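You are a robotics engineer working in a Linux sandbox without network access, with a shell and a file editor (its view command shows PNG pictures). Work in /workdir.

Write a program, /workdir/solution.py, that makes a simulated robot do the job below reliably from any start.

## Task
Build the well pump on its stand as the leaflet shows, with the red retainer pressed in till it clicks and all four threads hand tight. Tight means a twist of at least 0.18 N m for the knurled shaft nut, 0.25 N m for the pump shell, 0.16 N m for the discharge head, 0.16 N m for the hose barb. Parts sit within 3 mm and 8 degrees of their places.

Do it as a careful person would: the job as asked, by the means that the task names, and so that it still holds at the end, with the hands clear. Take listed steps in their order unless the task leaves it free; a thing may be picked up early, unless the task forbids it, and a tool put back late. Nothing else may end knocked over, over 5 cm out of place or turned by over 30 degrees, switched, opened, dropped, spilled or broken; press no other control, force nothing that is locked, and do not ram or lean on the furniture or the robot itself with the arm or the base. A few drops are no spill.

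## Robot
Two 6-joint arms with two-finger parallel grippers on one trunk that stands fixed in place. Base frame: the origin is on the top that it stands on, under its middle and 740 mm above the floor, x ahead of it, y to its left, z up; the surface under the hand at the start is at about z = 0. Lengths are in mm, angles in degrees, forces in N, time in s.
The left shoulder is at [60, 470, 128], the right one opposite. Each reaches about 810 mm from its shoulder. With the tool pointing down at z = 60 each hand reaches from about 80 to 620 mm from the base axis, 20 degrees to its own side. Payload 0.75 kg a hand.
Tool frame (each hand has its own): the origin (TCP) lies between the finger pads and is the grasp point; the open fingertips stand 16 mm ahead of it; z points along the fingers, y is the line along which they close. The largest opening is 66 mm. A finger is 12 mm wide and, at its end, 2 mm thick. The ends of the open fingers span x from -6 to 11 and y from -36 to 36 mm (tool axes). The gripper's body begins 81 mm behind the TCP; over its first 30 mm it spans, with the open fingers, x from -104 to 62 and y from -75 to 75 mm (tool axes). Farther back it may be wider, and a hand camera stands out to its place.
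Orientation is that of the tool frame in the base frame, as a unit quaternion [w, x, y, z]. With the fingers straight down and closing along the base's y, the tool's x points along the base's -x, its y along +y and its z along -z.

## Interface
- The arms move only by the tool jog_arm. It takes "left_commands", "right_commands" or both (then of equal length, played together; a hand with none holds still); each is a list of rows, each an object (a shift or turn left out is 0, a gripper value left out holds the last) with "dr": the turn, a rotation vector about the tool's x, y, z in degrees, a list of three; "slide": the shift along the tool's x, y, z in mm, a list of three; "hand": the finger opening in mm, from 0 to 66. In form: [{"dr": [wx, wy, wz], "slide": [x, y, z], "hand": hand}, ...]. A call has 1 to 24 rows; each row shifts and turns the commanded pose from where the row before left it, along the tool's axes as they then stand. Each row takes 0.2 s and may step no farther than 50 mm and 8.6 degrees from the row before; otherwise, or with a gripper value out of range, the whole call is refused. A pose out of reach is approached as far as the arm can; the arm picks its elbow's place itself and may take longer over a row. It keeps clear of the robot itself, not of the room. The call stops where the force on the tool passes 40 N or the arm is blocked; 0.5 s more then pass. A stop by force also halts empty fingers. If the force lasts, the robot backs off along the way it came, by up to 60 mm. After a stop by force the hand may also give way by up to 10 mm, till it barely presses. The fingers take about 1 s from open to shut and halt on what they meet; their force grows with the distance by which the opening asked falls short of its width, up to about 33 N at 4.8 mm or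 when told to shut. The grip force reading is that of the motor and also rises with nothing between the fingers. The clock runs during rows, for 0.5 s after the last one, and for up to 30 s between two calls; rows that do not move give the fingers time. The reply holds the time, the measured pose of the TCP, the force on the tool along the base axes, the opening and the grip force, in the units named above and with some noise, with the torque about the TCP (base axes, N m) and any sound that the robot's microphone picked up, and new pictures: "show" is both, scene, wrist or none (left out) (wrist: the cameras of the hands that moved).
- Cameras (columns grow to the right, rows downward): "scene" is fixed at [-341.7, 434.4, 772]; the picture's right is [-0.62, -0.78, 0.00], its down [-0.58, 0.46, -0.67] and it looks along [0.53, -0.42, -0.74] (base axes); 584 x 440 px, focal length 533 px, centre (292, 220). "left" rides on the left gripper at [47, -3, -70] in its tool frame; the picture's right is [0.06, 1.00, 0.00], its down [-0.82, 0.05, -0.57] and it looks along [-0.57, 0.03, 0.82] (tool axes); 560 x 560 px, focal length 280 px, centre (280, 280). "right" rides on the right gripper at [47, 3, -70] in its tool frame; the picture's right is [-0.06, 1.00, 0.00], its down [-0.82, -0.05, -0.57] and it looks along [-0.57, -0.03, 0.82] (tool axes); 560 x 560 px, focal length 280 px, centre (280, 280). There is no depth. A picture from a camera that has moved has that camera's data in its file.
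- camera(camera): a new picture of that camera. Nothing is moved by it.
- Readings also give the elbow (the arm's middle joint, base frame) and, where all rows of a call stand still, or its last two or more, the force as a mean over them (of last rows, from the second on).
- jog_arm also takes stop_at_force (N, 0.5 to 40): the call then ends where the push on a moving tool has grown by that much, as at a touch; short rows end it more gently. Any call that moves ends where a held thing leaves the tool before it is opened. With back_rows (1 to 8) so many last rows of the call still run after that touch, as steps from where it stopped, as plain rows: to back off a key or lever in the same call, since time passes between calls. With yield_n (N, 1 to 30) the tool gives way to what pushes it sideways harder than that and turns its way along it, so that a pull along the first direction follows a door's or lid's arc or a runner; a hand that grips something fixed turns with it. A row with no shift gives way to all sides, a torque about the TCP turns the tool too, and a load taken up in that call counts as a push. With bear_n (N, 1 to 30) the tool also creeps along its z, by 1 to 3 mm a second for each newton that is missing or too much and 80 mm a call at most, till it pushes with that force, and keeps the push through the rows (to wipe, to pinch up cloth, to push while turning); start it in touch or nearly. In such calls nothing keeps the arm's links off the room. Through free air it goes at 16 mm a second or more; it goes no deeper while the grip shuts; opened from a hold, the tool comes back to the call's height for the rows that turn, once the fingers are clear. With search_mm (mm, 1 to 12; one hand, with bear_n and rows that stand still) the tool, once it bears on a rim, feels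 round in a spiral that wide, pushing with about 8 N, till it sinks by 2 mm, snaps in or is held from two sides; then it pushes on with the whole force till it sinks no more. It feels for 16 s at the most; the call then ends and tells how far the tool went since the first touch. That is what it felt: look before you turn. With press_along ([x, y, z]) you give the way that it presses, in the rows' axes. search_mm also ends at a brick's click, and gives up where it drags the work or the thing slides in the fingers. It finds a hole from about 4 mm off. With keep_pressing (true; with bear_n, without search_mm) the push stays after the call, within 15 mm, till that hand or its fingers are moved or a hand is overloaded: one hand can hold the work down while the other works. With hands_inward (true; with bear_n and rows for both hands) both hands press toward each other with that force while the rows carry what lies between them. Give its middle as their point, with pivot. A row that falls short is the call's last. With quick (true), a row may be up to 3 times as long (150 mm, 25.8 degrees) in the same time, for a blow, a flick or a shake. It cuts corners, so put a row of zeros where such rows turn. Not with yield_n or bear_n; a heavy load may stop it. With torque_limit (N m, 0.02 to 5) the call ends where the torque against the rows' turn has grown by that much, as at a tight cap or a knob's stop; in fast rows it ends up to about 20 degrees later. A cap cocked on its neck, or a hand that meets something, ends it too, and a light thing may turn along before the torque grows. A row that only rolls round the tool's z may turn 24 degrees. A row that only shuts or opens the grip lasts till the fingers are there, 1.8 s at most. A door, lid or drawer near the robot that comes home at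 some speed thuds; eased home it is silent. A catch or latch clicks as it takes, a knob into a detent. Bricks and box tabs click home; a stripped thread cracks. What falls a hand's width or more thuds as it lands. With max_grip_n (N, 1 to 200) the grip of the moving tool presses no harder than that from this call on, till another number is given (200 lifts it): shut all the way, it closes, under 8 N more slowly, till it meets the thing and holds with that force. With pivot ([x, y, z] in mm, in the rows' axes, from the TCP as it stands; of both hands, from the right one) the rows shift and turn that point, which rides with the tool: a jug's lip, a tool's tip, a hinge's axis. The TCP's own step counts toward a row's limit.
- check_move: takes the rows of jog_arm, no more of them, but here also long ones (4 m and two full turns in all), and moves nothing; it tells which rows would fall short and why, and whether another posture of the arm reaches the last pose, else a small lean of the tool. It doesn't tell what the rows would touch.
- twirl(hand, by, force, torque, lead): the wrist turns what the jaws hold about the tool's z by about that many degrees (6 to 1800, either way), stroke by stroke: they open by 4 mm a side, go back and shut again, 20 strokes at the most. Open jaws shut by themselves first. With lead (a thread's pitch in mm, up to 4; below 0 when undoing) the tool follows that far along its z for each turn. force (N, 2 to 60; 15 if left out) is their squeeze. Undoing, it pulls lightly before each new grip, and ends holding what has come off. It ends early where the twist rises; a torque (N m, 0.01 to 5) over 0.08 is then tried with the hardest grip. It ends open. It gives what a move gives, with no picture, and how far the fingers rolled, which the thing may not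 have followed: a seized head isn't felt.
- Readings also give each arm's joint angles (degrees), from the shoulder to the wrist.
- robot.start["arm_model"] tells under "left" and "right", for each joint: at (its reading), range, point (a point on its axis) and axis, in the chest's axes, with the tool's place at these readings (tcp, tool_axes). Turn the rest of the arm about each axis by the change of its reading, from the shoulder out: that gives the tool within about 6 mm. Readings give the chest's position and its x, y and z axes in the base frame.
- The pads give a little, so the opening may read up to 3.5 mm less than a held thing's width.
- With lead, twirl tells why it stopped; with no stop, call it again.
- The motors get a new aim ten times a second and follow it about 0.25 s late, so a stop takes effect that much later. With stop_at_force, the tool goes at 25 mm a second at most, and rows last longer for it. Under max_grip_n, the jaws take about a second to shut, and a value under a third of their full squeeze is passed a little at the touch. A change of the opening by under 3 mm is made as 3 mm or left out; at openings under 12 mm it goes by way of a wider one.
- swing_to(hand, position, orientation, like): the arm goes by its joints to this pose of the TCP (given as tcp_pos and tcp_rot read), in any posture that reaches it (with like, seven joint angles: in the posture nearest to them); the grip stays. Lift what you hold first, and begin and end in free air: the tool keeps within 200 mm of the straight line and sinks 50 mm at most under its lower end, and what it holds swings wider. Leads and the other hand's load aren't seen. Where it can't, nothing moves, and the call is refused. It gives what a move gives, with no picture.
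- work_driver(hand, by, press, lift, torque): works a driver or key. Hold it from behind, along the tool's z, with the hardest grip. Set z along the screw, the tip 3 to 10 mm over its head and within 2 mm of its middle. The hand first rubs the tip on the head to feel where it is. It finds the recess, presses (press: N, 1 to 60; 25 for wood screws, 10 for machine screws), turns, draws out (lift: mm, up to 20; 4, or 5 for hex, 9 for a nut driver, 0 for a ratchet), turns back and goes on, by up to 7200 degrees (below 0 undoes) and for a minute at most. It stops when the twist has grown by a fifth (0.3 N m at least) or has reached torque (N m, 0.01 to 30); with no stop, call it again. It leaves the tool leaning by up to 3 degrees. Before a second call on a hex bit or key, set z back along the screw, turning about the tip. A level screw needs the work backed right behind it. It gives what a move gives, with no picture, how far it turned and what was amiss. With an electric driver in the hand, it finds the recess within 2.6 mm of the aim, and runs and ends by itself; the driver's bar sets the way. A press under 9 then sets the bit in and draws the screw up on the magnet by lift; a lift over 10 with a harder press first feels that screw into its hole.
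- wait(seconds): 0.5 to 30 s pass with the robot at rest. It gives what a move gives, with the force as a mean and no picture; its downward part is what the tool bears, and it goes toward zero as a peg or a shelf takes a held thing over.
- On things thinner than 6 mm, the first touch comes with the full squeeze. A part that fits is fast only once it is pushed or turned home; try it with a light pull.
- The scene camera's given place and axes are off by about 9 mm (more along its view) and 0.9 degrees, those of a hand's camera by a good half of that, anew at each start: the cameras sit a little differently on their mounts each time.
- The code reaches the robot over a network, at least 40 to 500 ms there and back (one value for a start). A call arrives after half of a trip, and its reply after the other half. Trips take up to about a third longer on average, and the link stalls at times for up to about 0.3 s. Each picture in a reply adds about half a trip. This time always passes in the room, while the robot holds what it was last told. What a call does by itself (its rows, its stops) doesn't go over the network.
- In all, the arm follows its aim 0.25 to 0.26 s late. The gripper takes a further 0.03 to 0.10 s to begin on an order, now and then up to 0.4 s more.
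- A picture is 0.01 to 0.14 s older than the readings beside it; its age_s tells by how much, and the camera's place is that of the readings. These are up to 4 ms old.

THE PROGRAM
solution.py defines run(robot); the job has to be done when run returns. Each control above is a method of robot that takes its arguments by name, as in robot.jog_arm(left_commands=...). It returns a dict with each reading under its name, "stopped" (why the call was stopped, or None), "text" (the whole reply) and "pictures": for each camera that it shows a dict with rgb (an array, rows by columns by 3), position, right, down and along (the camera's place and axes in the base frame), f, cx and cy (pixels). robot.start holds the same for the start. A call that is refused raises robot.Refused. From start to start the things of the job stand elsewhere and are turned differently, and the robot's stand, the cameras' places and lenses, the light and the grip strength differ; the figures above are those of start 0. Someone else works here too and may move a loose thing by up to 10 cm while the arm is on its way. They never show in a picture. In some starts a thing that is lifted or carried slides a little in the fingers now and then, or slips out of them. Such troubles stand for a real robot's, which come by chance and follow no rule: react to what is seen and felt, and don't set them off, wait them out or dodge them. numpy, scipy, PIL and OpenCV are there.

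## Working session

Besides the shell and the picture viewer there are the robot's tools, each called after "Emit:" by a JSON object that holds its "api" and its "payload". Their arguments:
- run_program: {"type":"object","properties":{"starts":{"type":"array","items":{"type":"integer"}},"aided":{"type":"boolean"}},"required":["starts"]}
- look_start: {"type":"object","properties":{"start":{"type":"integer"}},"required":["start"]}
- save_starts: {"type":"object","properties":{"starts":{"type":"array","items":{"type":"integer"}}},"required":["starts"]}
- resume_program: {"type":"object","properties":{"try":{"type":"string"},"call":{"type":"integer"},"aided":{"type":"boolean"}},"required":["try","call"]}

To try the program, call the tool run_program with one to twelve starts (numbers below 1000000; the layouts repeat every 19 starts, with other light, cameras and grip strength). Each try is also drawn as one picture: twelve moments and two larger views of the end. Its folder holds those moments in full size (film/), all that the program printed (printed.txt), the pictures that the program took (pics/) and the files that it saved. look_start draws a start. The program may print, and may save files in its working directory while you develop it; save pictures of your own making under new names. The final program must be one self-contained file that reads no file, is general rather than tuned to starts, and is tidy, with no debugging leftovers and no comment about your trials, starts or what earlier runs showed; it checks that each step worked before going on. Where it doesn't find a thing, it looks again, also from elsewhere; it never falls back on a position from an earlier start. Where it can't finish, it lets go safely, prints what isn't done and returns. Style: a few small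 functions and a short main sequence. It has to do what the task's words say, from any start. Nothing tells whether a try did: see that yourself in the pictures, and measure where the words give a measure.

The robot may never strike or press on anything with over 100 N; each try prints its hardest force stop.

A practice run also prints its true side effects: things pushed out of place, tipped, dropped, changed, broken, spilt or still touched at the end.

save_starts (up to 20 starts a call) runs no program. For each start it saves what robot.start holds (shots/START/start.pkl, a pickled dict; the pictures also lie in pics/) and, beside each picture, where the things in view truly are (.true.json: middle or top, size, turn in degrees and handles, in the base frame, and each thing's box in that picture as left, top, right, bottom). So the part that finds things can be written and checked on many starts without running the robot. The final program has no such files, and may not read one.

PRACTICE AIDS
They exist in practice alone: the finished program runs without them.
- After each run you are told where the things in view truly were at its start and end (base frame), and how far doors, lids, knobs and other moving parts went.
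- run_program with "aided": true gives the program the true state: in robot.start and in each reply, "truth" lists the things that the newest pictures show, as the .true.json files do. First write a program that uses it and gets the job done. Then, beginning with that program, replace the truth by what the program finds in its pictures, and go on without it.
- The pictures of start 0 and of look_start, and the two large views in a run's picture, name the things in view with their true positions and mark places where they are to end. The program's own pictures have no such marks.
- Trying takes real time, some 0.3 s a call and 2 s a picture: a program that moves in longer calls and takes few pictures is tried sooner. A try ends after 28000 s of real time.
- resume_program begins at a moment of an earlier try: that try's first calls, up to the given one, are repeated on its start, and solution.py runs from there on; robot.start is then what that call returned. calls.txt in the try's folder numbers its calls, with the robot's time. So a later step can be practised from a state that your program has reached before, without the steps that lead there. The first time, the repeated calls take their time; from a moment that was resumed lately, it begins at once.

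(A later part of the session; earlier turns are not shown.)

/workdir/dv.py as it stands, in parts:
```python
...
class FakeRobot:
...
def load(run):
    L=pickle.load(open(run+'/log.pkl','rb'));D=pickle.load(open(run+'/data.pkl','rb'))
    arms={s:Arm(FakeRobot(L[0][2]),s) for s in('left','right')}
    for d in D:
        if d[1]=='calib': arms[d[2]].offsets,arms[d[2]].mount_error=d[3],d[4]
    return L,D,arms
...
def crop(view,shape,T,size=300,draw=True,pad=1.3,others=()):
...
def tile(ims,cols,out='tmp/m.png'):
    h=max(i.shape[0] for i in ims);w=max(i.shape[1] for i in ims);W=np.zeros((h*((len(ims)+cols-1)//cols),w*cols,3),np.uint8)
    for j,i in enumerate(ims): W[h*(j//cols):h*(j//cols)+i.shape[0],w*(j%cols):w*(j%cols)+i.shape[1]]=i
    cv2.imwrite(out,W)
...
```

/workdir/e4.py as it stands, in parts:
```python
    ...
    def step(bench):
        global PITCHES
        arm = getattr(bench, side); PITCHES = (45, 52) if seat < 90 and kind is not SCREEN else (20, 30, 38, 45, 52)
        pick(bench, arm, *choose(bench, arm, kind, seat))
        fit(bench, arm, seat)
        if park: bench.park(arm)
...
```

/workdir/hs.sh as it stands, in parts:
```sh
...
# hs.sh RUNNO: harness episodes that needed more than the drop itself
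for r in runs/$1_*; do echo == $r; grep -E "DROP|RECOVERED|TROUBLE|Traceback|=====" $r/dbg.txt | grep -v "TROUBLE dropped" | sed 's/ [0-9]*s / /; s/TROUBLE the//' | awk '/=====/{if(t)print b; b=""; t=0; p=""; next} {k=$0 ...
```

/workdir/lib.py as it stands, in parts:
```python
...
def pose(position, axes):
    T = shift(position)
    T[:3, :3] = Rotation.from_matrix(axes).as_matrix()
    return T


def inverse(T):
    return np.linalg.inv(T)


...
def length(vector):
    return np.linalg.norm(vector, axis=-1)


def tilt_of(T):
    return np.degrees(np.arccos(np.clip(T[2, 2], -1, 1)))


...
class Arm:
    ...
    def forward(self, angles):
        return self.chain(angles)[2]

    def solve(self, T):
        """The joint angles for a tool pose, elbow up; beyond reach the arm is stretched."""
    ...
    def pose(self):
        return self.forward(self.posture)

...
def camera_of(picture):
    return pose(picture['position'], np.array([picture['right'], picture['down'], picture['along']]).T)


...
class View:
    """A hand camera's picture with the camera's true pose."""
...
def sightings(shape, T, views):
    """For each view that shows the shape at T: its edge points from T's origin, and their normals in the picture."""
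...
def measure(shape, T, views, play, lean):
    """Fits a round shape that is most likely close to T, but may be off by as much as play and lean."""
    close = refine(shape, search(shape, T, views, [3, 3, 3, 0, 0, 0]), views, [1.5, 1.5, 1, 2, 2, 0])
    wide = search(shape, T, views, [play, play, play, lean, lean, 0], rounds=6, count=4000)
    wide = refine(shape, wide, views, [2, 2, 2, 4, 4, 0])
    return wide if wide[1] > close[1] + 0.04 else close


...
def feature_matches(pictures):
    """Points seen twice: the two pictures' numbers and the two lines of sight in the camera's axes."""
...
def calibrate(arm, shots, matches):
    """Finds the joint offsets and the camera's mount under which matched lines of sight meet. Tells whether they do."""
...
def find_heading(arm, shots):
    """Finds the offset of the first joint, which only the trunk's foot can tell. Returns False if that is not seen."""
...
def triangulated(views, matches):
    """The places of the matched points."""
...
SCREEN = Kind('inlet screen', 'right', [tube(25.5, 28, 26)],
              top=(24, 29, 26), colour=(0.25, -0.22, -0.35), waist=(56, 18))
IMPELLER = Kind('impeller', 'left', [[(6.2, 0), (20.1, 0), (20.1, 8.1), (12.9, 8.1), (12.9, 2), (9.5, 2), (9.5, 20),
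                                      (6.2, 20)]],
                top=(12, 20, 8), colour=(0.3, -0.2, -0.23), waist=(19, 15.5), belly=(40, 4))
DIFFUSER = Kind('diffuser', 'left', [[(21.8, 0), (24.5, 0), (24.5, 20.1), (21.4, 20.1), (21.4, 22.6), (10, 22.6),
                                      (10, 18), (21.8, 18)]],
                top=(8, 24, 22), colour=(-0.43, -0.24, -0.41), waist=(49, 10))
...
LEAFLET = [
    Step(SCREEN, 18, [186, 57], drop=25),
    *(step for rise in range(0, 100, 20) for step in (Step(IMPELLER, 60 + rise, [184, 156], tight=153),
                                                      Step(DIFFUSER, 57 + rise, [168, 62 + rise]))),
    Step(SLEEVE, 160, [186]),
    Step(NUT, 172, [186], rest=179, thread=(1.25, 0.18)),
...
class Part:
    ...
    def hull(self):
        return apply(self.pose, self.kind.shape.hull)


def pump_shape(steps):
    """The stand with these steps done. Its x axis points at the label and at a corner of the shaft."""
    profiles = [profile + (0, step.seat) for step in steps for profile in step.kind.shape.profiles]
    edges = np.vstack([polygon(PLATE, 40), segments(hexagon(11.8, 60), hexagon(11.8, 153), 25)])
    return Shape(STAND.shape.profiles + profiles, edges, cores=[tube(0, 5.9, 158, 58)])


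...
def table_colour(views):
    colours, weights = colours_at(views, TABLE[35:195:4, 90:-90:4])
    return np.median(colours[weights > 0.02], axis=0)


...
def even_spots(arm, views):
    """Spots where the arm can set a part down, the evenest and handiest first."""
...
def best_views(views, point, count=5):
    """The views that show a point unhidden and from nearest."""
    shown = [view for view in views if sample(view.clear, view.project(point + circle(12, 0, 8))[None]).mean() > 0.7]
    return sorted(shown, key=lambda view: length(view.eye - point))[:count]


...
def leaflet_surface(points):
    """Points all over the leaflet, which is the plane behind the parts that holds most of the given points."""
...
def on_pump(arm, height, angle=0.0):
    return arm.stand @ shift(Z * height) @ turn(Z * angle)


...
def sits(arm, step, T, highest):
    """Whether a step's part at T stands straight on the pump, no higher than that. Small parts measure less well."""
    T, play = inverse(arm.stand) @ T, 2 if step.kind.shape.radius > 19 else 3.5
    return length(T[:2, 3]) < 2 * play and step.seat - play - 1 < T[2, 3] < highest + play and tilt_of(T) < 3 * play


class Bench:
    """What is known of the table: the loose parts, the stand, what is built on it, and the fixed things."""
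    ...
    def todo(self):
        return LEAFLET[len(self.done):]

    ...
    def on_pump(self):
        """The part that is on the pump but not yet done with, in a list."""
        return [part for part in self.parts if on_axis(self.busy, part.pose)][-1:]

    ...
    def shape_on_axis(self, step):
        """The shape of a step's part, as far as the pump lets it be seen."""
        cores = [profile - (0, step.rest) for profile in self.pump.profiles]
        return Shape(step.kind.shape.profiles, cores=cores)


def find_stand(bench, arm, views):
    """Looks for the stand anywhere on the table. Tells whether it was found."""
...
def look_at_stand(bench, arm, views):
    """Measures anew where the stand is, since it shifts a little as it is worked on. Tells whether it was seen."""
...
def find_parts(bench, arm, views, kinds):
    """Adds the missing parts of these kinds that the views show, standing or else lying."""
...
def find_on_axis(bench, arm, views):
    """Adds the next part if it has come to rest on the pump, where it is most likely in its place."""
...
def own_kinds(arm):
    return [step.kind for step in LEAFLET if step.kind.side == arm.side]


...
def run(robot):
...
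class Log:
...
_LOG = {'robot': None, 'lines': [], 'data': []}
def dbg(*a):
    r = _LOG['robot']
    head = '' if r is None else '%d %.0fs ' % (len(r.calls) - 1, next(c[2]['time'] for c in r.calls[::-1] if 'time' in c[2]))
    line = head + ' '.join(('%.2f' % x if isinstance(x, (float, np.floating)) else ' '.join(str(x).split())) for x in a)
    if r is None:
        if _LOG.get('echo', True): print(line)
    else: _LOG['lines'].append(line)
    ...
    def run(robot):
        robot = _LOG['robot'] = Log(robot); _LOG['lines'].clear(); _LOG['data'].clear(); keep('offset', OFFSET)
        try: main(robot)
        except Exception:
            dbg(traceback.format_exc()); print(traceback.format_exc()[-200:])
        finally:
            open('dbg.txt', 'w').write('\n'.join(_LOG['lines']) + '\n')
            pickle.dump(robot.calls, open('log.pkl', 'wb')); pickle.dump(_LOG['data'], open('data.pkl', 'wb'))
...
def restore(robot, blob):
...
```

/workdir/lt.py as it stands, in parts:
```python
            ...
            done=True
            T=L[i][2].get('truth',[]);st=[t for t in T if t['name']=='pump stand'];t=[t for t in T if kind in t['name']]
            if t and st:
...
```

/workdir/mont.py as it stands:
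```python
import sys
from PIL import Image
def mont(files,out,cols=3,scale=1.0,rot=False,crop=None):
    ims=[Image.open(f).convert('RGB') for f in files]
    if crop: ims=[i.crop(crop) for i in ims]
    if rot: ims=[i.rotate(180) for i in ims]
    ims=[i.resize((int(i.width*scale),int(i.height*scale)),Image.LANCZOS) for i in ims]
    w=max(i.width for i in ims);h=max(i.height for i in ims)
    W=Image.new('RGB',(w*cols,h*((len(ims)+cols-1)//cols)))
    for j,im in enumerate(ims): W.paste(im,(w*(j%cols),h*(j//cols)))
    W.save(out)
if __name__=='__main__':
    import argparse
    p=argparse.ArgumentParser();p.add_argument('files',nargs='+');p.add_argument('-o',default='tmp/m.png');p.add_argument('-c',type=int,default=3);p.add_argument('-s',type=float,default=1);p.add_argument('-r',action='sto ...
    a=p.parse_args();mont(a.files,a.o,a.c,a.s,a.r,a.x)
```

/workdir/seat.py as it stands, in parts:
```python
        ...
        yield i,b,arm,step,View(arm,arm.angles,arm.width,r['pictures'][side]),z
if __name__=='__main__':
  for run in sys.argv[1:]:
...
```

```bash
cd /workdir; ls runs/050_start97/pics | grep png | sed 's/_left.png/L/; s/_right.png/R/' | tr '\n' ' '; ls runs/050_start97/film
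```

```text
000L 000R 000_scene.png 004R 005R 006R 008R 009R 011R 012R 014R 015R 017R 018L 020L 021L 023L 024L 026L 027L 029L 030L 032L 038R 039R 045R 079R 086L 087L 091L 127L 130L 132L 138L 171L 173L 174L 179L 206L 209L 210L 215L 244L 247L 248L 254L 281L 284L 285L 286L 287L 288L 289L 290L 291L 293L 294L 295L 298L 299L 312L 316L 317L 326L 327L 328L 329L 331L 332L 333L 334L 335L 336L 337L 339L 341L 345L 366L 369L 370L 375L 397L 400L 401L 402L 404L 405L 406L 407L 408L 409L 410L 416L 417L 423L 442L 451L 462L 471L 478L 491L 501L 513L 523L 534L 540L 549L 550L 551L 552L 553L 554L 555L 556L 557L 558L 559L 560L 561L 563L 565L 569L 588L 598L 607L 616L 623L 631L 637L 644L 650L 662L 669L 677L 678L 680L 681L 682L 683L 684L 685L 686L 687L 689L 690L 694L 696L 697L 722L 725L 726L 727L 728L 729L 730L 731L 732L 733L 734L 735L 736L 737L 740L 741L 751L 754L 755L 756L 757L 758L 759L 760L 761L 762L 763L 764L 765L 766L 769R 770R 771R 772R 773R 774R 775R 776R 777R 778R 779R 780R 782R 783R 795R 798R 799R 800R 801R 802R 803R 804R 805R 806R 807R 808R 809R 810R 813R 814R 827R 830R 831R 832R 833R 834R 835R 836R 837R 838R 839R 840R 841R 842R 845L 846L 847L 848L 849L 850L 851L 852L 853L 854L 855L 856L 858L 859L 869L 873L 874L 875L 877L 878L 879L 880L 881L 882L 883L 884L 885L 887L 888L 899L 903L 00_0s.png
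01_55s.png
02_120s.png
03_189s.png
04_300s.png
05_461s.png
06_651s.png
07_846s.png
08_1040s.png
09_1282s.png
10_1641s.png
11_1937s.png
```

View /workdir/runs/050_start97/film.png

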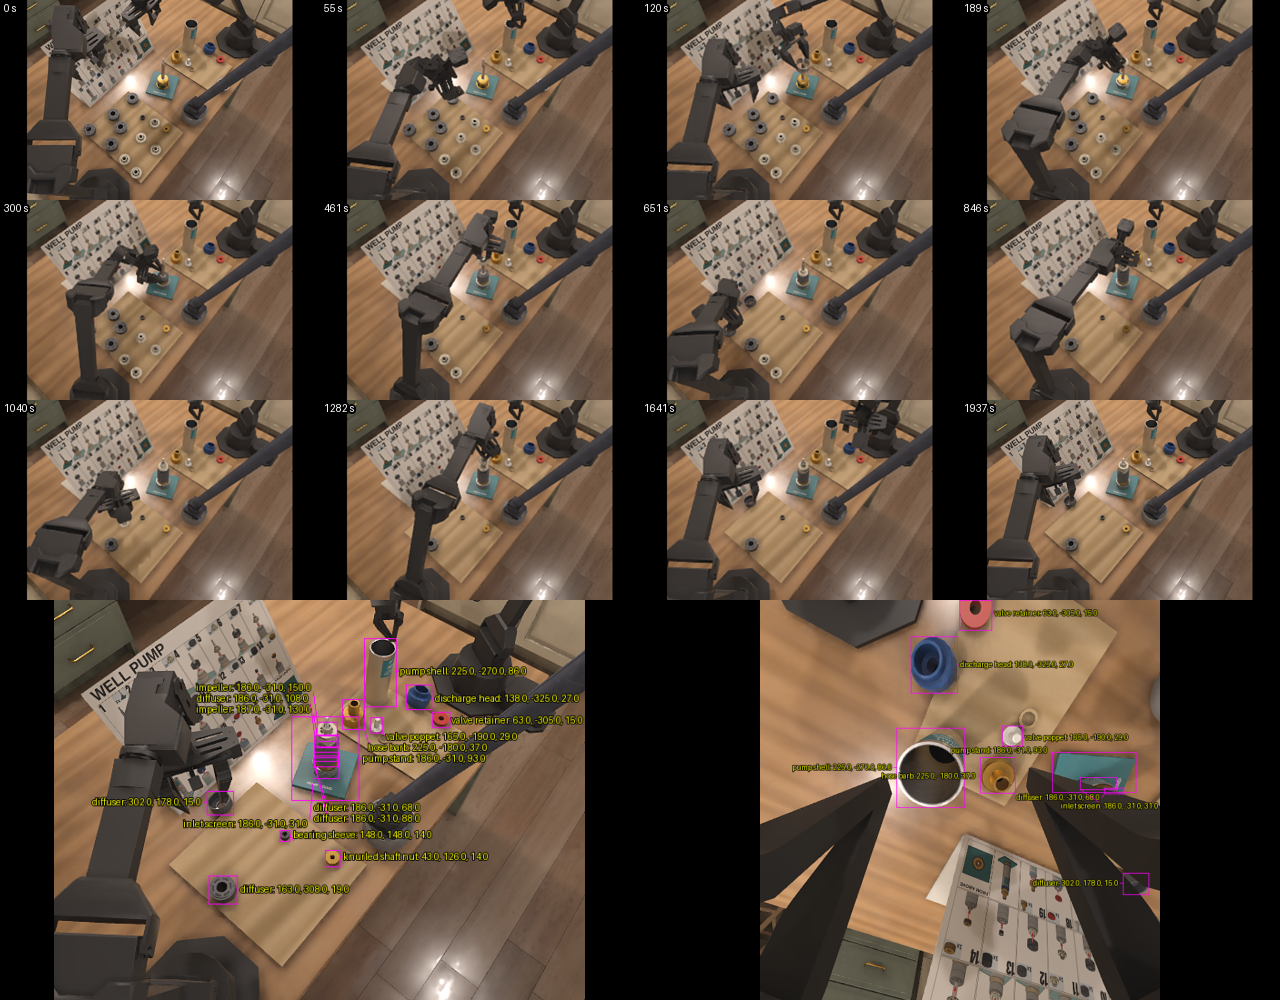

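```bash
cd /workdir; P=runs/050_start97/pics; ./py mont.py -r -c 5 -s 0.56 $P/{375,397,400,401,402,404,405,406,407,408,409,410,416,417,423}_left.png -o tmp/m.png; sed -n 1,60p dv.py
```

```text
"""offline helpers"""
import pickle,sys,json,glob,re
import lib
from lib import *
class FakeRobot:
    def __init__(s,start): s.start=start
def load(run):
    L=pickle.load(open(run+'/log.pkl','rb'));D=pickle.load(open(run+'/data.pkl','rb'))
    arms={s:Arm(FakeRobot(L[0][2]),s) for s in('left','right')}
    for d in D:
        if d[1]=='calib': arms[d[2]].offsets,arms[d[2]].mount_error=d[3],d[4]
    return L,D,arms
class Lazy:
    def __init__(s,*a): s.a=a
    def __call__(s): return View(*s.a)
def shots(L,arm,lo=1,hi=1e9):
    out={};arm.angles=np.zeros(6)
    for i,(n,k,r) in enumerate(L):
        if arm.side+'_tcp_pos' in r: arm.read(r)
        if lo<=i<=hi and arm.side in r.get('pictures',{}): out[i]=Lazy(arm,arm.angles.copy(),arm.width,r['pictures'][arm.side])
    return out
def truth(s):
    T={}
    for f in glob.glob(f'shots/{s}/pics/*.true.json'):
        for t in json.load(open(f))['things']: T[(t['name'],tuple(t['centre']))]=t
    return list(T.values())
def crop(view,shape,T,size=300,draw=True,pad=1.3,others=()):
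    c=apply(T,[0,0,shape.height/2]);u=view.project(c);R=np.hypot(shape.radius,shape.height/2)*pad*view.f/max(((c-view.eye)@view.camera[:3,2]),30)
    s=size/2/R;M=np.array([[-s,0,size/2+s*u[0]],[0,-s,size/2+s*u[1]]])
    im=cv2.warpAffine(view.rgb,M,(size,size),flags=cv2.INTER_CUBIC)[...,::-1].copy()
    if draw:
        for sh,TT,col in ((shape,T,(0,255,0)),)+tuple(others):
          for v,p,n in sightings(sh,TT,[view]):
            for q in v.project(p+TT[:3,3])@M[:,:2].T+M[:,2]: cv2.circle(im,tuple((q*16).round().astype(int)),10,col,-1,cv2.LINE_AA,4)
    return im
def label(im,t): cv2.putText(im,t,(3,14),0,.45,(0,0,0),3);cv2.putText(im,t,(3,14),0,.45,(255,255,255),1);return im
def tile(ims,cols,out='tmp/m.png'):
    h=max(i.shape[0] for i in ims);w=max(i.shape[1] for i in ims);W=np.zeros((h*((len(ims)+cols-1)//cols),w*cols,3),np.uint8)
    for j,i in enumerate(ims): W[h*(j//cols):h*(j//cols)+i.shape[0],w*(j%cols):w*(j%cols)+i.shape[1]]=i
    cv2.imwrite(out,W)
def plane(v,o,a,b,ra,rb,s,grid=10):
    A,B=np.meshgrid(np.arange(ra[0],ra[1],1/s),np.arange(rb[1],rb[0],-1/s))
    uv=v.project(np.array(o)+A[...,None]*a+B[...,None]*b).astype(np.float32)
    im=cv2.remap(v.rgb,uv[...,0],uv[...,1],cv2.INTER_CUBIC)[...,::-1].copy()
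    if grid:
        for g in range(-500,500,grid):
            if ra[0]<g<ra[1]: x=int(round((g-ra[0])*s));im[::4,x]=(0,255,0);cv2.putText(im,str(g),(x-8,10),0,.35,(0,255,255))
            if rb[0]<g<rb[1]: y=int(round((rb[1]-g)*s));im[y,::4]=(0,255,0);cv2.putText(im,str(g),(0,y+3),0,.35,(0,255,255))
    return im
def sideview(v,T,r,z0,z1,s,grid=5):
    d=v.eye-T[:3,3];a=np.cross(T[:3,2],d);a/=length(a);return plane(v,T[:3,3],a,T[:3,2],(-r,r),(z0,z1),s,grid)
def state(run,name):
    d=[d for d in pickle.load(open(run+'/data.pkl','rb')) if d[1]=='state' and d[2]==name][-1]
    return restore(None,d[3])
def rshots(run,arm,lo=1,hi=1e9): return shots(pickle.load(open(run+'/log.pkl','rb')),arm,lo,hi)
def plot(panels,w=1100,h=130,out='tmp/m.png'):
    ims=[]
    for curves in panels:
        im=np.full((h,w,3),255,np.uint8);lo=min(np.min(c) for c in curves);hi=max(np.max(c) for c in curves)+1e-6
        y=lambda v:(h-8-(np.asarray(v)-lo)/(hi-lo)*(h-16))
```

View /workdir/tmp/m.png

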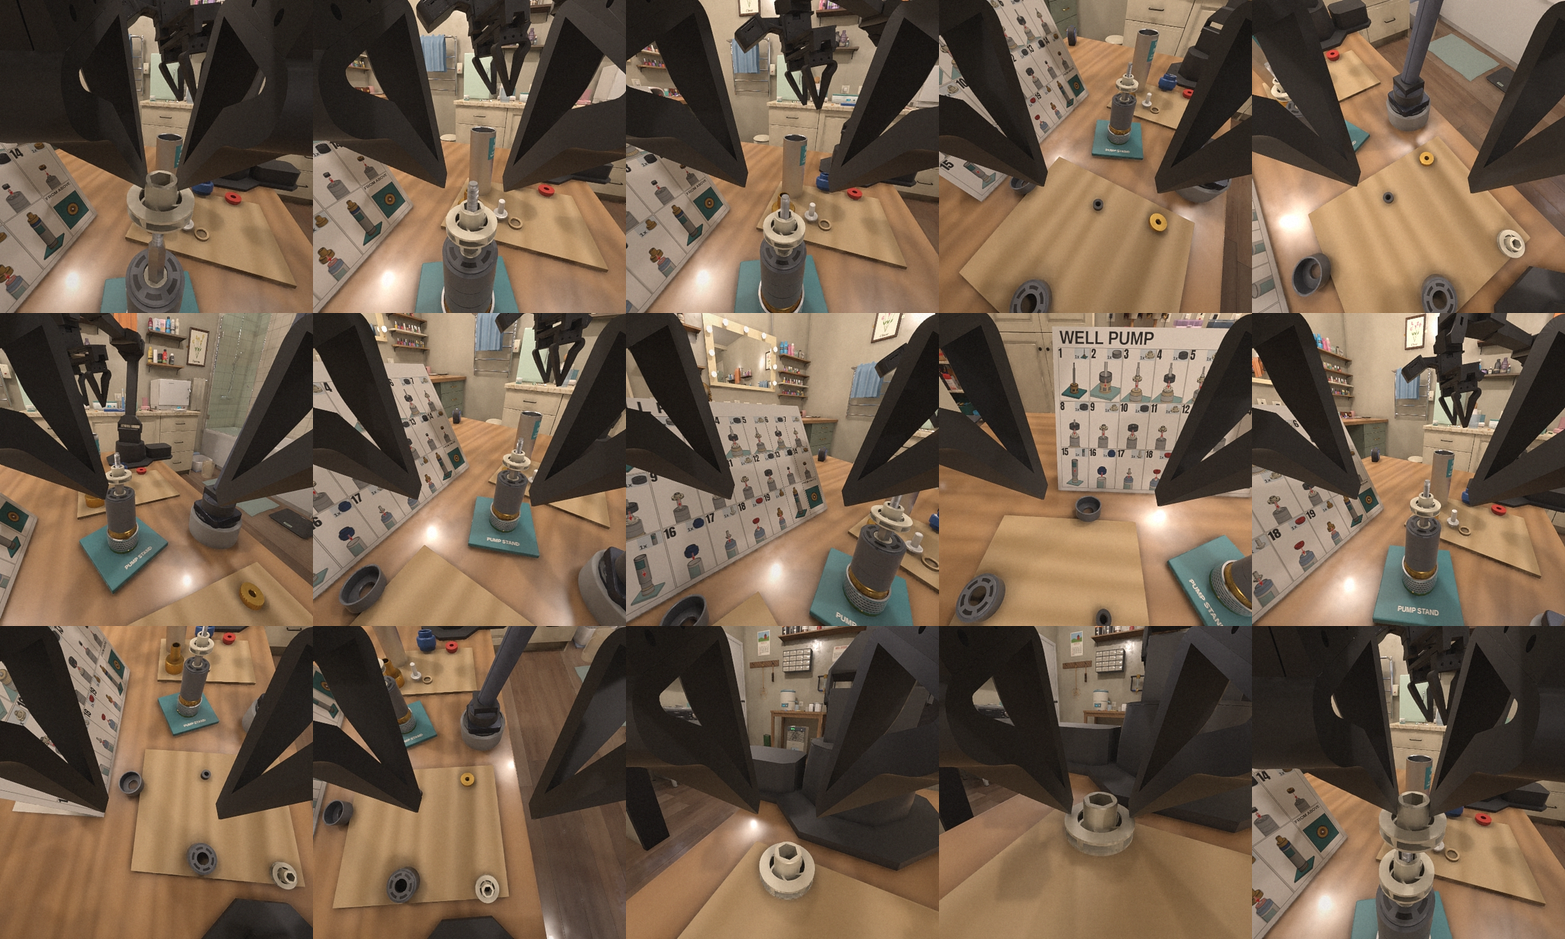

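```bash
cd /workdir; cat runs/050_start97/pics/402_left.json | cut -c1-600; ls shots | tr '\n' ' '; for s in 96 102 95; do echo; echo == $s; ls runs/050_start$s/pics | grep png | sed 's/_left.png/L/; s/_right.png/R/' | tr '\n' ' '; done
```

```text
{"position": [151.6, 228.4, 307.8], "right": [0.8531, -0.521, -0.028], "down": [-0.4595, -0.7755, 0.433], "along": [-0.2473, -0.3565, -0.901], "f": 280.3, "cx": 280.0, "cy": 280.0, "age_s": 0.093}
0 1 10 11 12 13 14 15 16 17 18 2 3 4 5 6 7 8 9 
== 96
000L 000R 000_scene.png 004R 005R 006R 008R 009R 011R 012R 013R 015R 016R 018L 020L 021L 023L 024L 026L 027L 029L 030L 032L 036R 038R 044R 071R 077L 078L 082L 096L 1003R 1004R 1007R 1016R 1026R 1027R 1030R 103L 1042R 1043R 1070R 1095R 112L 136L 139L 141L 146L 174L 184L 188L 189L 193L 224L 226L 227L 232L 233L 263L 265L 266L 269L 298L 301L 302L 307L 328L 330L 331L 337L 348L 356L 365L 376L 382L 391L 398L 412L 415L 416L 419L 420L 421L 422L 423L 424L 426L 427L 428L 429L 430L 432L 433L 437L 453L 456L 457L 465L 466L 467L 468L 469L 470L 471L 472L 473L 474L 475L 477L 478L 482L 506L 510L 511L 512L 513L 514L 515L 516L 517L 518L 519L 520L 521L 522L 526L 527L 528L 529L 530L 531L 532L 533L 534L 535L 536L 537L 538L 541L 542L 553L 556L 557L 560L 576L 578L 579L 582L 583L 584L 597L 610L 611L 618L 628L 630R 675R 702R 705R 706R 709R 712R 719R 721R 723R 724R 725R 726R 727R 728R 729R 730R 731R 732R 733R 735R 736R 739R 765R 766R 797R 817R 819R 820R 823R 829R 830R 862R 883R 885R 886R 889R 890R 905R 911R 921R 931R 936R 944R 945R 946R 947R 948R 949R 950R 952R 953R 954R 955R 956R 957R 959R 960R 963R 977R 
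== 102
000L 000R 000_scene.png 004R 005R 006R 008R 009R 011R 012R 013R 015R 016R 018L 020L 021L 022L 024L 025L 027L 028L 030L 031L 038R 039R 044R 074R 080L 084L 087L 088L 089L 091L 092L 093L 094L 096L 097L 098L 1017R 101L 102L 1034R 107L 108L 141L 144L 146L 151L 153L 180L 182L 183L 189L 215L 217L 218L 221L 246L 248L 249L 254L 282L 284L 286L 290L 316L 327L 330L 331L 335L 351L 353L 354L 359L 383L 392L 399L 410L 422L 425L 426L 429L 451L 454L 455L 456L 457L 458L 460L 461L 462L 463L 464L 465L 468L 469L 470L 471L 473L 474L 475L 476L 477L 478L 479L 480L 485L 486L 489L 490L 491L 492L 493L 494L 495L 496L 497L 498L 499L 500L 504L 505L 506L 507L 508L 509L 510L 511L 512L 513L 514L 515L 519L 520L 521L 522L 523L 524L 525L 526L 527L 528L 529L 532L 533L 542L 545L 546L 550L 571L 573L 574L 581L 594L 597L 598L 603L 616L 618R 664R 676R 678R 679R 685R 706R 707R 743R 755R 757R 758R 764R 775R 776R 808R 830R 833R 834R 837R 852R 860R 871R 880R 890R 899R 909R 920R 940R 941R 949R 957R 967R 968R 972R 984R 985R 
== 95
000L 000R 000_scene.png 004R 005R 006R 008R 009R 011R 012R 014R 015R 017R 018L 020L 021L 023L 024L 026L 027L 029L 030L 032L 036R 038R 044R 080R 085L 087L 092L 124L 128L 129L 134L 163L 165L 166L 169L 198L 201L 202L 207L 233L 235L 236L 239L 269L 271L 273L 278L 296L 298L 299L 304L 332L 335L 336L 343L 366L 369L 370L 374L 395L 397L 398L 402L 419L 421L 423L 426L 435L 452L 453L 458L 467L 469R 520R 532R 534R 535R 538R 553R 572R 573R 606R 628R 630R 631R 634R 647R 650R 651R 652R 653R 654R 655R 656R 657R 658R 659R 660R 661R 662R 665R 666R 681R 684R 685R 686R 687R 688R 689R 690R 691R 692R 693R 694R 696R 697R 699L 700L 701L 702L 703L 704L 705L 706L 707L 711R 712R 721R 724R 725R 726R 727R 728R 729R 730R 731R 732R 733R 734R 735R 736R 739R 740R 755R 758R 759R 760R 761R 762R 763R 764R 765R 766R 767R 768R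 769R 770R 773L 774L 775L 776L 777L 778L 779L 780L 781L 782L 783L 786R 787R 801R 802R 832R 852R 854R 855R 859R 860R 861R 874R 877R 878R 885R 898R 908R 909R 914R 927R 928R 960R 973R 
```

Emit:
{"api": "save_starts", "payload": {"starts": [80,82,85,87,88,94,95,96,97,98,100,102]}}

```text
shots/80: start.pkl, pics/000_scene.true.json, pics/000_right.true.json, pics/000_left.true.json
shots/82: start.pkl, pics/000_scene.true.json, pics/000_right.true.json, pics/000_left.true.json
shots/85: start.pkl, pics/000_scene.true.json, pics/000_right.true.json, pics/000_left.true.json
shots/87: start.pkl, pics/000_scene.true.json, pics/000_right.true.json, pics/000_left.true.json
shots/88: start.pkl, pics/000_scene.true.json, pics/000_right.true.json, pics/000_left.true.json
shots/94: start.pkl, pics/000_scene.true.json, pics/000_right.true.json, pics/000_left.true.json
shots/95: start.pkl, pics/000_scene.true.json, pics/000_right.true.json, pics/000_left.true.json
shots/96: start.pkl, pics/000_scene.true.json, pics/000_right.true.json, pics/000_left.true.json
shots/97: start.pkl, pics/000_scene.true.json, pics/000_right.true.json, pics/000_left.true.json
shots/98: start.pkl, pics/000_scene.true.json, pics/000_right.true.json, pics/000_left.true.json
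shots/100: start.pkl, pics/000_scene.true.json, pics/000_right.true.json, pics/000_left.true.json
shots/102: start.pkl, pics/000_scene.true.json, pics/000_right.true.json, pics/000_left.true.json
```

```bash
cd /workdir; cat > pv.py <<'E'
"""pv.py: rebuild a bench from the saved pictures of a run of the final build"""
from dv import *
from PIL import Image
import os
def pic(f):
    d=json.load(open(f[:-4]+'.json'));d['rgb']=np.asarray(Image.open(f).convert('RGB'));return d
class Replay:
    def __init__(s,run):
        s.run=run;n=run.split('start')[-1];s.start=pickle.load(open('shots/%s/start.pkl'%n,'rb'));s.bench=b=Bench(FakeRobot(s.start))
        s.mount={a.side:inverse(a.forward(a.angles))@camera_of(s.start['pictures'][a.side]) for a in b.arms}
        s.files={a.side:{int(f.split('/')[-1].split('_')[0]):f for f in glob.glob(run+'/pics/*_%s.png'%a.side)} for a in b.arms}
        s.right,s.left=b.arms;cache='tmp/pv_%s.pkl'%run.split('/')[-1]
        if not os.path.exists(cache):
            for arm in b.arms:
                shots=[s.shot(arm,i) for i in sorted(s.files[arm.side])[1:11]]
                m=feature_matches([p for _,_,p in shots]);calibrate(arm,shots,m);find_heading(arm,shots)
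                views=[View(arm,*x) for x in shots];arm.table=table_colour(views);find_stand(b,arm,views);arm.spots=even_spots(arm,views)
                b.fixed=np.vstack([b.fixed,leaflet_surface(triangulated(views,m))]);find_parts(b,arm,views,own_kinds(arm))
            lib._LOG['robot']=None;kinds={id(v):k for k,v in vars(lib).items() if isinstance(v,Kind)}
            pickle.dump(([{k:getattr(a,k) for k in('offsets','mount_error','table','stand','spots')} for a in b.arms],b.fixed,[(kinds[id(p.kind)],p.pose) for p in b.parts]),open(cache,'wb'))
        A,b.fixed,P=pickle.load(open(cache,'rb'))
        for a,d in zip(b.arms,A): vars(a).update(d)
        b.parts=[Part(getattr(lib,k),T) for k,T in P]
    def shot(s,arm,i,width=66):
        p=pic(s.files[arm.side][i]);return arm.solve(camera_of(p)@inverse(s.mount[arm.side])),width,p
    def view(s,arm,i,width=66): return View(arm,*s.shot(arm,i,width))
    def views(s,arm,lo,hi): return [s.view(arm,i) for i in sorted(s.files[arm.side]) if lo<=i<=hi]
    def at(s,done): s.bench.done=LEAFLET[:done];s.bench.pump=pump_shape(s.bench.done);return s.bench
E
cat > t8.py <<'E'
from pv import *
lib._LOG['echo']=False
r=Replay('runs/050_start97');lib._LOG['echo']=True
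b=r.at(7);arm=r.left;views=r.views(arm,400,410)
look_at_stand(b,arm,best_views(views,on_pump(arm,60)[:3,3]))
b.parts=[p for p in b.parts if p.kind not in(IMPELLER,DIFFUSER,SCREEN)]
find_parts(b,arm,views,[DIFFUSER,IMPELLER])
print([(p.kind.name,p.pose[:3,3].round()) for p in b.parts])
find_on_axis(b,arm,views)
E
./py t8.py
```

```text
stand [-0.15 -0.11 -0.07] 0.53 0.30
found diffuser [167.3 308.8 10.1] 0.00 0.62
found diffuser [306.39 177.25 29.33] 168.02 0.69
found impeller [ 26.99 327.96 10.17] 0.00 0.70
not impeller [-76.93 384.1 13.54] 0.00 0.23
not impeller [242.29 -66.15 19.5 ] 133.88 0.28
not impeller [287.59 60.92 3.38] 0.00 0.14
not impeller [207.38 30.12 5.45] 0.00 0.18
not impeller [124.84 -7.86 0.08] 0.00 0.17
not impeller [237.05 -28.48 14.28] 0.00 0.16
not impeller [-47.97 105.29 2.25] 0.00 0.15
found impeller [-53.27 387.36 28.23] 70.68 0.61
[('discharge head', array([ 136., -323.,    6.])), ('retainer', array([  62., -308.,   10.])), ('hose barb', array([ 224., -185.,    9.])), ('valve poppet', array([ 164., -195.,   10.])), ('pump shell', array([ 223., -275.,    9.])), ('shaft nut', array([ 45., 129.,  12.])), ('bearing sleeve', array([150., 149.,  11.])), ('diffuser', array([167., 309.,  10.])), ('diffuser', array([306., 177.,  29.])), ('impeller', array([ 27., 328.,  10.])), ('impeller', array([-53., 387.,  28.]))]
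on axis [ -0.96 0.15 144.07] 1.81 0.61
```

```bash
cd /workdir; cat >> t8.py <<'E'
g=[p for p in b.parts if p.kind is IMPELLER][-1]
vs=best_views(views,g.pose[:3,3]+20*Z)
tile([crop(v,IMPELLER.shape,g.pose,pad=3) for v in vs],5)
E
./py t8.py | tail -1
cat > t9.py <<'E'
from pv import *
for run,done,rng,side in (('runs/050_start102',9,[(454,465),(468,480),(489,500),(504,515),(519,529)],'left'),('runs/050_start96',9,[(510,522),(526,538)],'left')):
    lib._LOG['echo']=False;r=Replay(run);lib._LOG['echo']=True
    b=r.at(done);arm=getattr(r,side);P=[p for p in b.parts if p.kind not in(IMPELLER,DIFFUSER,SCREEN)]
    for lo,hi in rng:
        print('==',run,lo,hi);views=r.views(arm,lo,hi)
        look_at_stand(b,arm,best_views(views,on_pump(arm,60)[:3,3]));b.parts=list(P)
        find_parts(b,arm,views,[DIFFUSER,IMPELLER]);find_on_axis(b,arm,views)
E
./py t9.py | grep -v "^not .* 0\.[012].$"
```

```text
on axis [ -0.95 0.15 144.07] 1.82 0.61
== runs/050_start102 454 465
stand [ 0.29 -0.1 0. ] 0.49 0.12
found diffuser [175.25 297.69 8.23] 0.00 0.65
found impeller [399.61 111.62 9.75] 134.49 0.47
on axis [ -0.54 -0.23 146.53] 4.43 0.68
== runs/050_start102 468 480
stand [-0.06 -0.14 -0.01] 0.48 0.12
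found diffuser [175.24 297.66 9.32] 0.00 0.64
found impeller [397.85 112.75 12.18] 133.72 0.44
on axis [ 0.36 0.38 147.4 ] 4.44 0.69
== runs/050_start102 489 500
stand [-0.05 0.01 -0.06] 0.51 0.11
found diffuser [175.2 297.73 8.55] 0.00 0.68
not impeller [154.75 27.38 23.5 ] 120.68 0.38
not impeller [-16.36 30.19 30.99] 120.39 0.34
found impeller [ 356.57 -113.93 22.41] 135.76 0.43
on axis [ 0.11 0.3 147.13] 4.46 0.70
== runs/050_start102 504 515
stand [-0.23 -0.04 -0.03] 0.49 0.26
found diffuser [175.31 297.79 8.53] 0.00 0.66
not impeller [ 89.73 -60.66 21.42] 135.11 0.30
not impeller [ 141.5 -192.96 21.98] 138.66 0.32
not impeller [143.07 24.75 12.48] 124.01 0.35
not impeller [-66.95 377.48 18.83] 111.52 0.39
on axis [ 1.14 0.65 148.01] 4.70 0.71
== runs/050_start102 519 529
stand [0.21 0.16 0.03] 0.49 0.15
found diffuser [175.27 297.75 9.15] 0.00 0.68
not impeller [ 143.88 -181.03 32.81] 101.62 0.33
not impeller [-58.59 387.46 18.93] 70.25 0.37
not impeller [156.06 28.13 22.62] 126.55 0.30
not impeller [ 5.19 74.04 17.39] 111.73 0.33
on axis [ 0.38 0.37 147.41] 4.51 0.73
== runs/050_start96 510 522
stand [ 0.57 -0.19 0.23] 0.41 0.18
found diffuser [232.28 359.2 5.21] 11.24 0.56
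not impeller [341.11 123.16 30.29] 82.25 0.39
not impeller [349.64 -26.02 16.29] 124.10 0.40
not impeller [344.46 11.58 14.97] 124.44 0.35
not impeller [343.62 71.36 23.86] 120.10 0.36
not impeller [ 366.51 -154.13 22.66] 123.63 0.35
not impeller [ 361.97 -102.81 16.81] 124.99 0.37
on axis [ 0.29 0.09 143.58] 0.53 0.59
== runs/050_start96 526 538
stand [-0.24 -0.01 0.1 ] 0.41 0.14
found diffuser [232.35 359.07 5.69] 11.33 0.57
not impeller [-89.77 385.11 14.18] 110.87 0.35
not impeller [349.11 -50.94 36.8 ] 104.97 0.31
not impeller [170.15 40.21 35.08] 116.26 0.41
on axis [ 1.56 0.84 143.92] 0.45 0.57
```

View /workdir/tmp/m.png

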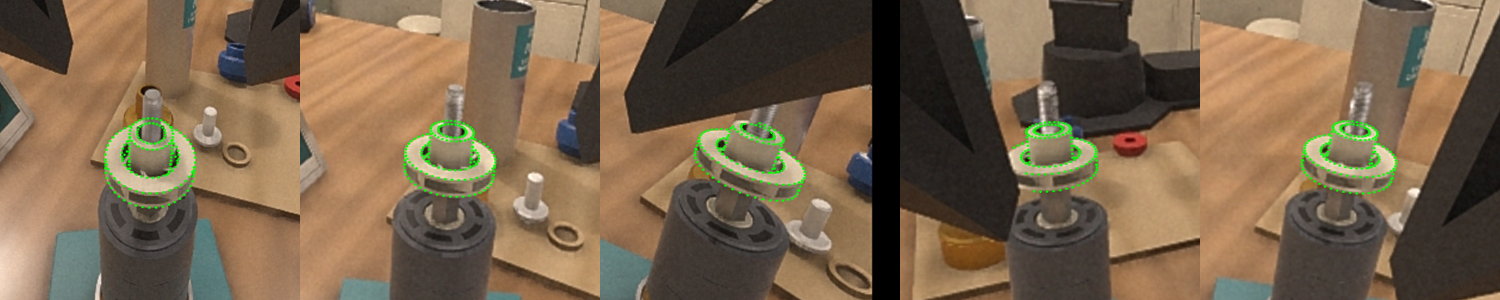

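```bash
cd /workdir; ls runs/*/log.pkl | sed 's/runs.//; s/.log.pkl//' | tr '\n' ' '; cat > t10.py <<'E'
from dv import *
lib._LOG['echo']=False
def episodes(run):
    L=pickle.load(open(run+'/log.pkl','rb'));D=pickle.load(open(run+'/data.pkl','rb'))
    lines=[l.split(None,2) for l in open(run+'/dbg.txt') if l[:1].isdigit()]
    tr=[int(l[0]) for l in lines if l[2].startswith('TROUBLE')]
    for t in tr:
        st=[d for d in D if d[1]=='state' and d[0]<=t][-1];b=restore(FakeRobot(L[0][2]),st[3])
        # first run of >=7 pictures in consecutive-ish calls
        idx=[i for i in range(t+1,min(t+45,len(L))) if L[i][2].get('pictures') and L[i][0]=='jog_arm' and max(L[i][2]['left_width'],L[i][2]['right_width'])>60]
        for side in('left','right'):
            I=[i for i in idx if side in L[i][2]['pictures'] and L[i][2][side+'_width']>64 and L[i][2][side+'_tcp_pos'][2]>205]
            I=[i for i in I if i<I[0]+18]
            if len(I)>=7:
                arm=[a for a in b.arms if a.side==side][0];b.busy=arm
                sh=shots(L,arm,I[0],I[-1]);yield t,b,arm,[sh[i]() for i in I],[x for i in I for x in L[i][2].get('truth',[])];break
if __name__=='__main__':
  for run in sys.argv[1:]:
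    for t,b,arm,views,T in episodes(run):
        look_at_stand(b,arm,best_views(views,on_pump(arm,60)[:3,3]));step=b.todo[0]
        st=[x for x in T if x['name']=='pump stand'][-1];name=step.kind.name.split()[-1]
        on=sorted({x['centre'][2]-x['size'][2]/2 for x in T if name in x['name'] and length(np.subtract(x['centre'],st['centre'])[:2])<12 and x['centre'][2]-x['size'][2]/2>step.seat-5})
        shape,vs=b.shape_on_axis(step),best_views(views,on_pump(arm,step.rest)[:3,3])
        fits=[measure(shape,on_pump(arm,z),vs,6,15) for z in [step.rest,*np.arange(step.seat,max(step.gates)+9,10)]]
        fits=[(s,(inverse(arm.stand)@P)[:3,3].round(1),round(tilt_of(P)),bool(sits(arm,step,P,step.rest))) for P,s in fits if (inverse(arm.stand)@P)[2,3]>step.seat-3]
        f=max(fits,key=lambda f:f[0]+0.05*f[3],default=(0,));print(run[5:],t,arm.side,name,step.seat,'TRUE',on,'| %.2f'%f[0],*f[1:],flush=True)
E
(./py t10.py runs/046_start5[7-9] runs/046_start6[0-4] runs/039_* > tmp/a1.txt 2>&1 &) ; ./py t10.py runs/040_* runs/041_* > tmp/a2.txt 2>&1; sleep 5; cat tmp/a1.txt tmp/a2.txt
```

```text
003_start0 004_start0 004_start15 005_start0 006_start0 006_start1 006_start11 006_start12 006_start14 006_start18 006_start4 006_start6 007_start0 007_start6 008_start0 009_start0 009_start2 010_start0 011_start0 012_start0 013_start0 014_start0 015_start0 016_start0 017_start0 018_start0 018_start2 018_start3 019_start0 020_start0 021_start0 022_start0 023_start0 024_start0 025_start0 026_start0 027_start0 028_start0 029_start0 030_start0 031_start0 032_start0 033_start0 034_start0 035_start1 035_start2 036_start1 037_start1 037_start11 037_start14 037_start2 037_start4 038_start19 038_start22 038_start24 038_start25 039_start26 039_start27 039_start28 039_start29 039_start31 039_start32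 040_start20 040_start21 040_start30 040_start33 040_start34 040_start35 040_start36 040_start37 041_start38 041_start39 041_start40 041_start41 041_start42 041_start43 041_start44 041_start45 041_start49 041_start50 041_start54 041_start56 042_start19 042_start21 042_start22 042_start24 042_start26 042_start28 043_start19 043_start21 043_start22 043_start24 044_start0 044_start1 045_start19 045_start21 045_start22 045_start24 046_start57 046_start58 046_start59 046_start60 046_start61 046_start62 046_start63 046_start64 047_start64 048_start64 046_start58 139 left impeller 80 TRUE [] | 0.28 [ 6.1  2.8 78.7] 3 False
046_start58 364 left impeller 140 TRUE [151.0] | 0.50 [  0.2   0.4 152.3] 9 False
046_start59 336 left impeller 140 TRUE [] | 0.27 [  4.7  -3.8 140. ] 15 False
046_start59 353 left impeller 140 TRUE [] | 0.32 [  4.   -4.6 138.8] 7 False
046_start59 512 right shell 44 TRUE [] | 0.20 [ 2.7  2.  43.6] 0 True
046_start61 475 left nut 172 TRUE [] | 0.38 [  7.7   8.1 183.9] 19 False
046_start61 496 left nut 172 TRUE [] | 0.21 [ -0.8   1.8 174.5] 1 True
046_start62 286 left impeller 120 TRUE [121.0] | 0.46 [ -0.5  -1.7 121.9] 1 True
046_start62 383 left impeller 140 TRUE [] | 0.27 [ -2.1  -7.1 140.1] 14 False
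046_start62 423 left impeller 140 TRUE [147.0] | 0.50 [ -0.4  -1.7 146.9] 2 False
046_start62 451 left impeller 140 TRUE [141.0] | 0.58 [ -0.5  -1.7 141.4] 2 True
046_start63 88 left impeller 60 TRUE [145.0] | 0.54 [  0.1  -0.1 145. ] 2 False
039_start27 62 right screen 18 TRUE [] | 0.36 [ 1.3 -0.1 15.4] 3 True
039_start29 142 right screen 18 TRUE [] | 0.33 [-7.4 -1.2 21.6] 25 False
039_start29 209 left impeller 60 TRUE [] | 0.24 [11.4  6.2 67.7] 21 False
039_start31 266 left diffuser 117 TRUE [] | 0.30 [ -2.8  -5.8 121.4] 31 False
039_start31 409 left nut 172 TRUE [179.0] | 0.64 [  0.   -0.2 179. ] 2 True
039_start32 558 right shell 44 TRUE [] | 0.28 [ 3.4  0.  47.7] 0 True
040_start20 326 left diffuser 137 TRUE [] | 0.32 [ -1.6  -1.  136. ] 1 True
040_start20 669 right poppet 204 TRUE [204.0] | 0.48 [  6.4   2.3 204.6] 10 True
040_start20 706 right poppet 204 TRUE [204.0] | 0.44 [  5.5   2.6 204.5] 10 True
040_start30 408 left sleeve 160 TRUE [] | 0.23 [ 11.1   8.6 173.3] 21 False
040_start30 654 right head 190 TRUE [] | 0.21 [  1.1   3.  190. ] 6 True
040_start30 671 right head 190 TRUE [] | 0.21 [  0.8   0.3 191.1] 0 True
040_start30 795 right poppet 204 TRUE [204.0] | 0.62 [  2.1  -3.6 204.8] 10 True
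040_start33 697 right barb 220 TRUE [] | 0.21 [ -0.7   3.  220.9] 1 True
040_start34 359 left nut 172 TRUE [] | 0.21 [ -2.2  -2.4 175.8] 0 True
040_start34 562 right head 190 TRUE [195.0] | 0.54 [ -4.7  -0.4 195.8] 15 False
040_start34 661 right retainer 226 TRUE [] | 0.24 [ -0.    0.3 224.5] 0 True
040_start34 680 right retainer 226 TRUE [] | 0.26 [  2.3   0.2 224.9] 1 True
040_start35 590 right shell 44 TRUE [] | 0.29 [-3.4 -1.  45.3] 0 True
040_start37 299 left diffuser 117 TRUE [117.0] | 0.57 [  0.4  -0.9 116.9] 0 True
041_start39 383 left sleeve 160 TRUE [161.0] | 0.47 [ -2.1  -1.1 160.1] 1 True
041_start40 243 left impeller 120 TRUE [] | 0.27 [  6.6  -3.5 118.4] 3 False
041_start42 484 left nut 172 TRUE [] | 0.20 [ -1.2   1.  174.4] 0 True
041_start42 561 left nut 172 TRUE [] | 0.30 [ -7.6  10.6 197.8] 20 False
041_start42 638 left nut 172 TRUE [] | 0.18 [ -4.7   0.6 176.2] 0 True
041_start45 610 left head 190 TRUE [] | 0.25 [  2.2   2.6 190.3] 0 True
041_start45 627 left head 190 TRUE [] | 0.26 [ -5.2   4.7 195.7] 1 False
041_start45 654 left head 190 TRUE [] | 0.39 [  2.2  -1.9 195.7] 9 False
041_start45 683 left head 190 TRUE [] | 0.24 [  4.2   3.4 192.4] 0 False
041_start45 704 left head 190 TRUE [] | 0.27 [ -1.2  -1.3 190.4] 1 True
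041_start45 730 left head 190 TRUE [] | 0.29 [  2.8  -0.8 189.3] 5 True
041_start45 758 left head 190 TRUE [] | 0.21 [  1.8   1.4 191.3] 0 True
041_start45 785 left head 190 TRUE [] | 0.24 [ -1.6   2.2 189. ] 0 True
041_start49 633 right head 190 TRUE [] | 0.17 [  0.8   4.8 194.2] 0 False
041_start50 327 left impeller 80 TRUE [93.0] | 0.24 [-6.   5.1 77.9] 1 False
041_start50 887 right shell 44 TRUE [] | 0.30 [-3.3  0.8 44.8] 0 True
041_start54 54 right screen 18 TRUE [45.0] | 0.67 [ 0.7  0.3 45.3] 9 False
041_start54 694 right retainer 226 TRUE [] | 0.24 [  0.   -1.7 223.4] 1 True
041_start56 409 left nut 172 TRUE [] | 0.27 [  0.7   5.7 176.5] 1 True
```

```bash
cd /workdir; cat > t11.py <<'E'
from pv import *
lib._LOG['echo']=False;ims=[]
for run,done,rng in (('runs/050_start97',7,[(400,410)]),('runs/050_start102',9,[(454,465),(489,500)])):
    r=Replay(run);b=r.at(done);arm=r.left;P=[p for p in b.parts if p.kind not in(IMPELLER,DIFFUSER,SCREEN)]
    for lo,hi in rng:
        views=r.views(arm,lo,hi);b.parts=list(P);find_parts(b,arm,views,[DIFFUSER,IMPELLER])
        g=[p for p in b.parts if p.kind is IMPELLER and tilt_of(p.pose)>45]
        if not g: print('none',run,lo);continue
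        g=g[-1];vs=best_views(views,g.pose[:3,3]+10*Z)
        print(g.pose[:3,3],tilt_of(g.pose),[len(p) for v,p,n in sightings(IMPELLER.shape,g.pose,vs)],length(b.fixed[:,None]-g.hull()).min())
        row=[crop(v,IMPELLER.shape,g.pose,pad=3,size=260) for v in vs];ims+=row+[row[0]*0]*(5-len(row))
tile(ims,5)
E
./py t11.py
```

```text
[-54.79 374.1   25.06] 70.86173886533241 [121] 41.413025498342854
[395.96 112.59  13.63] 134.69152790335403 [123, 128, 125, 157] 4.131625082230252
[ 356.31 -113.93   22.63] 135.80945264956446 [130, 157, 135, 137, 124] 3.9785014669363297
```

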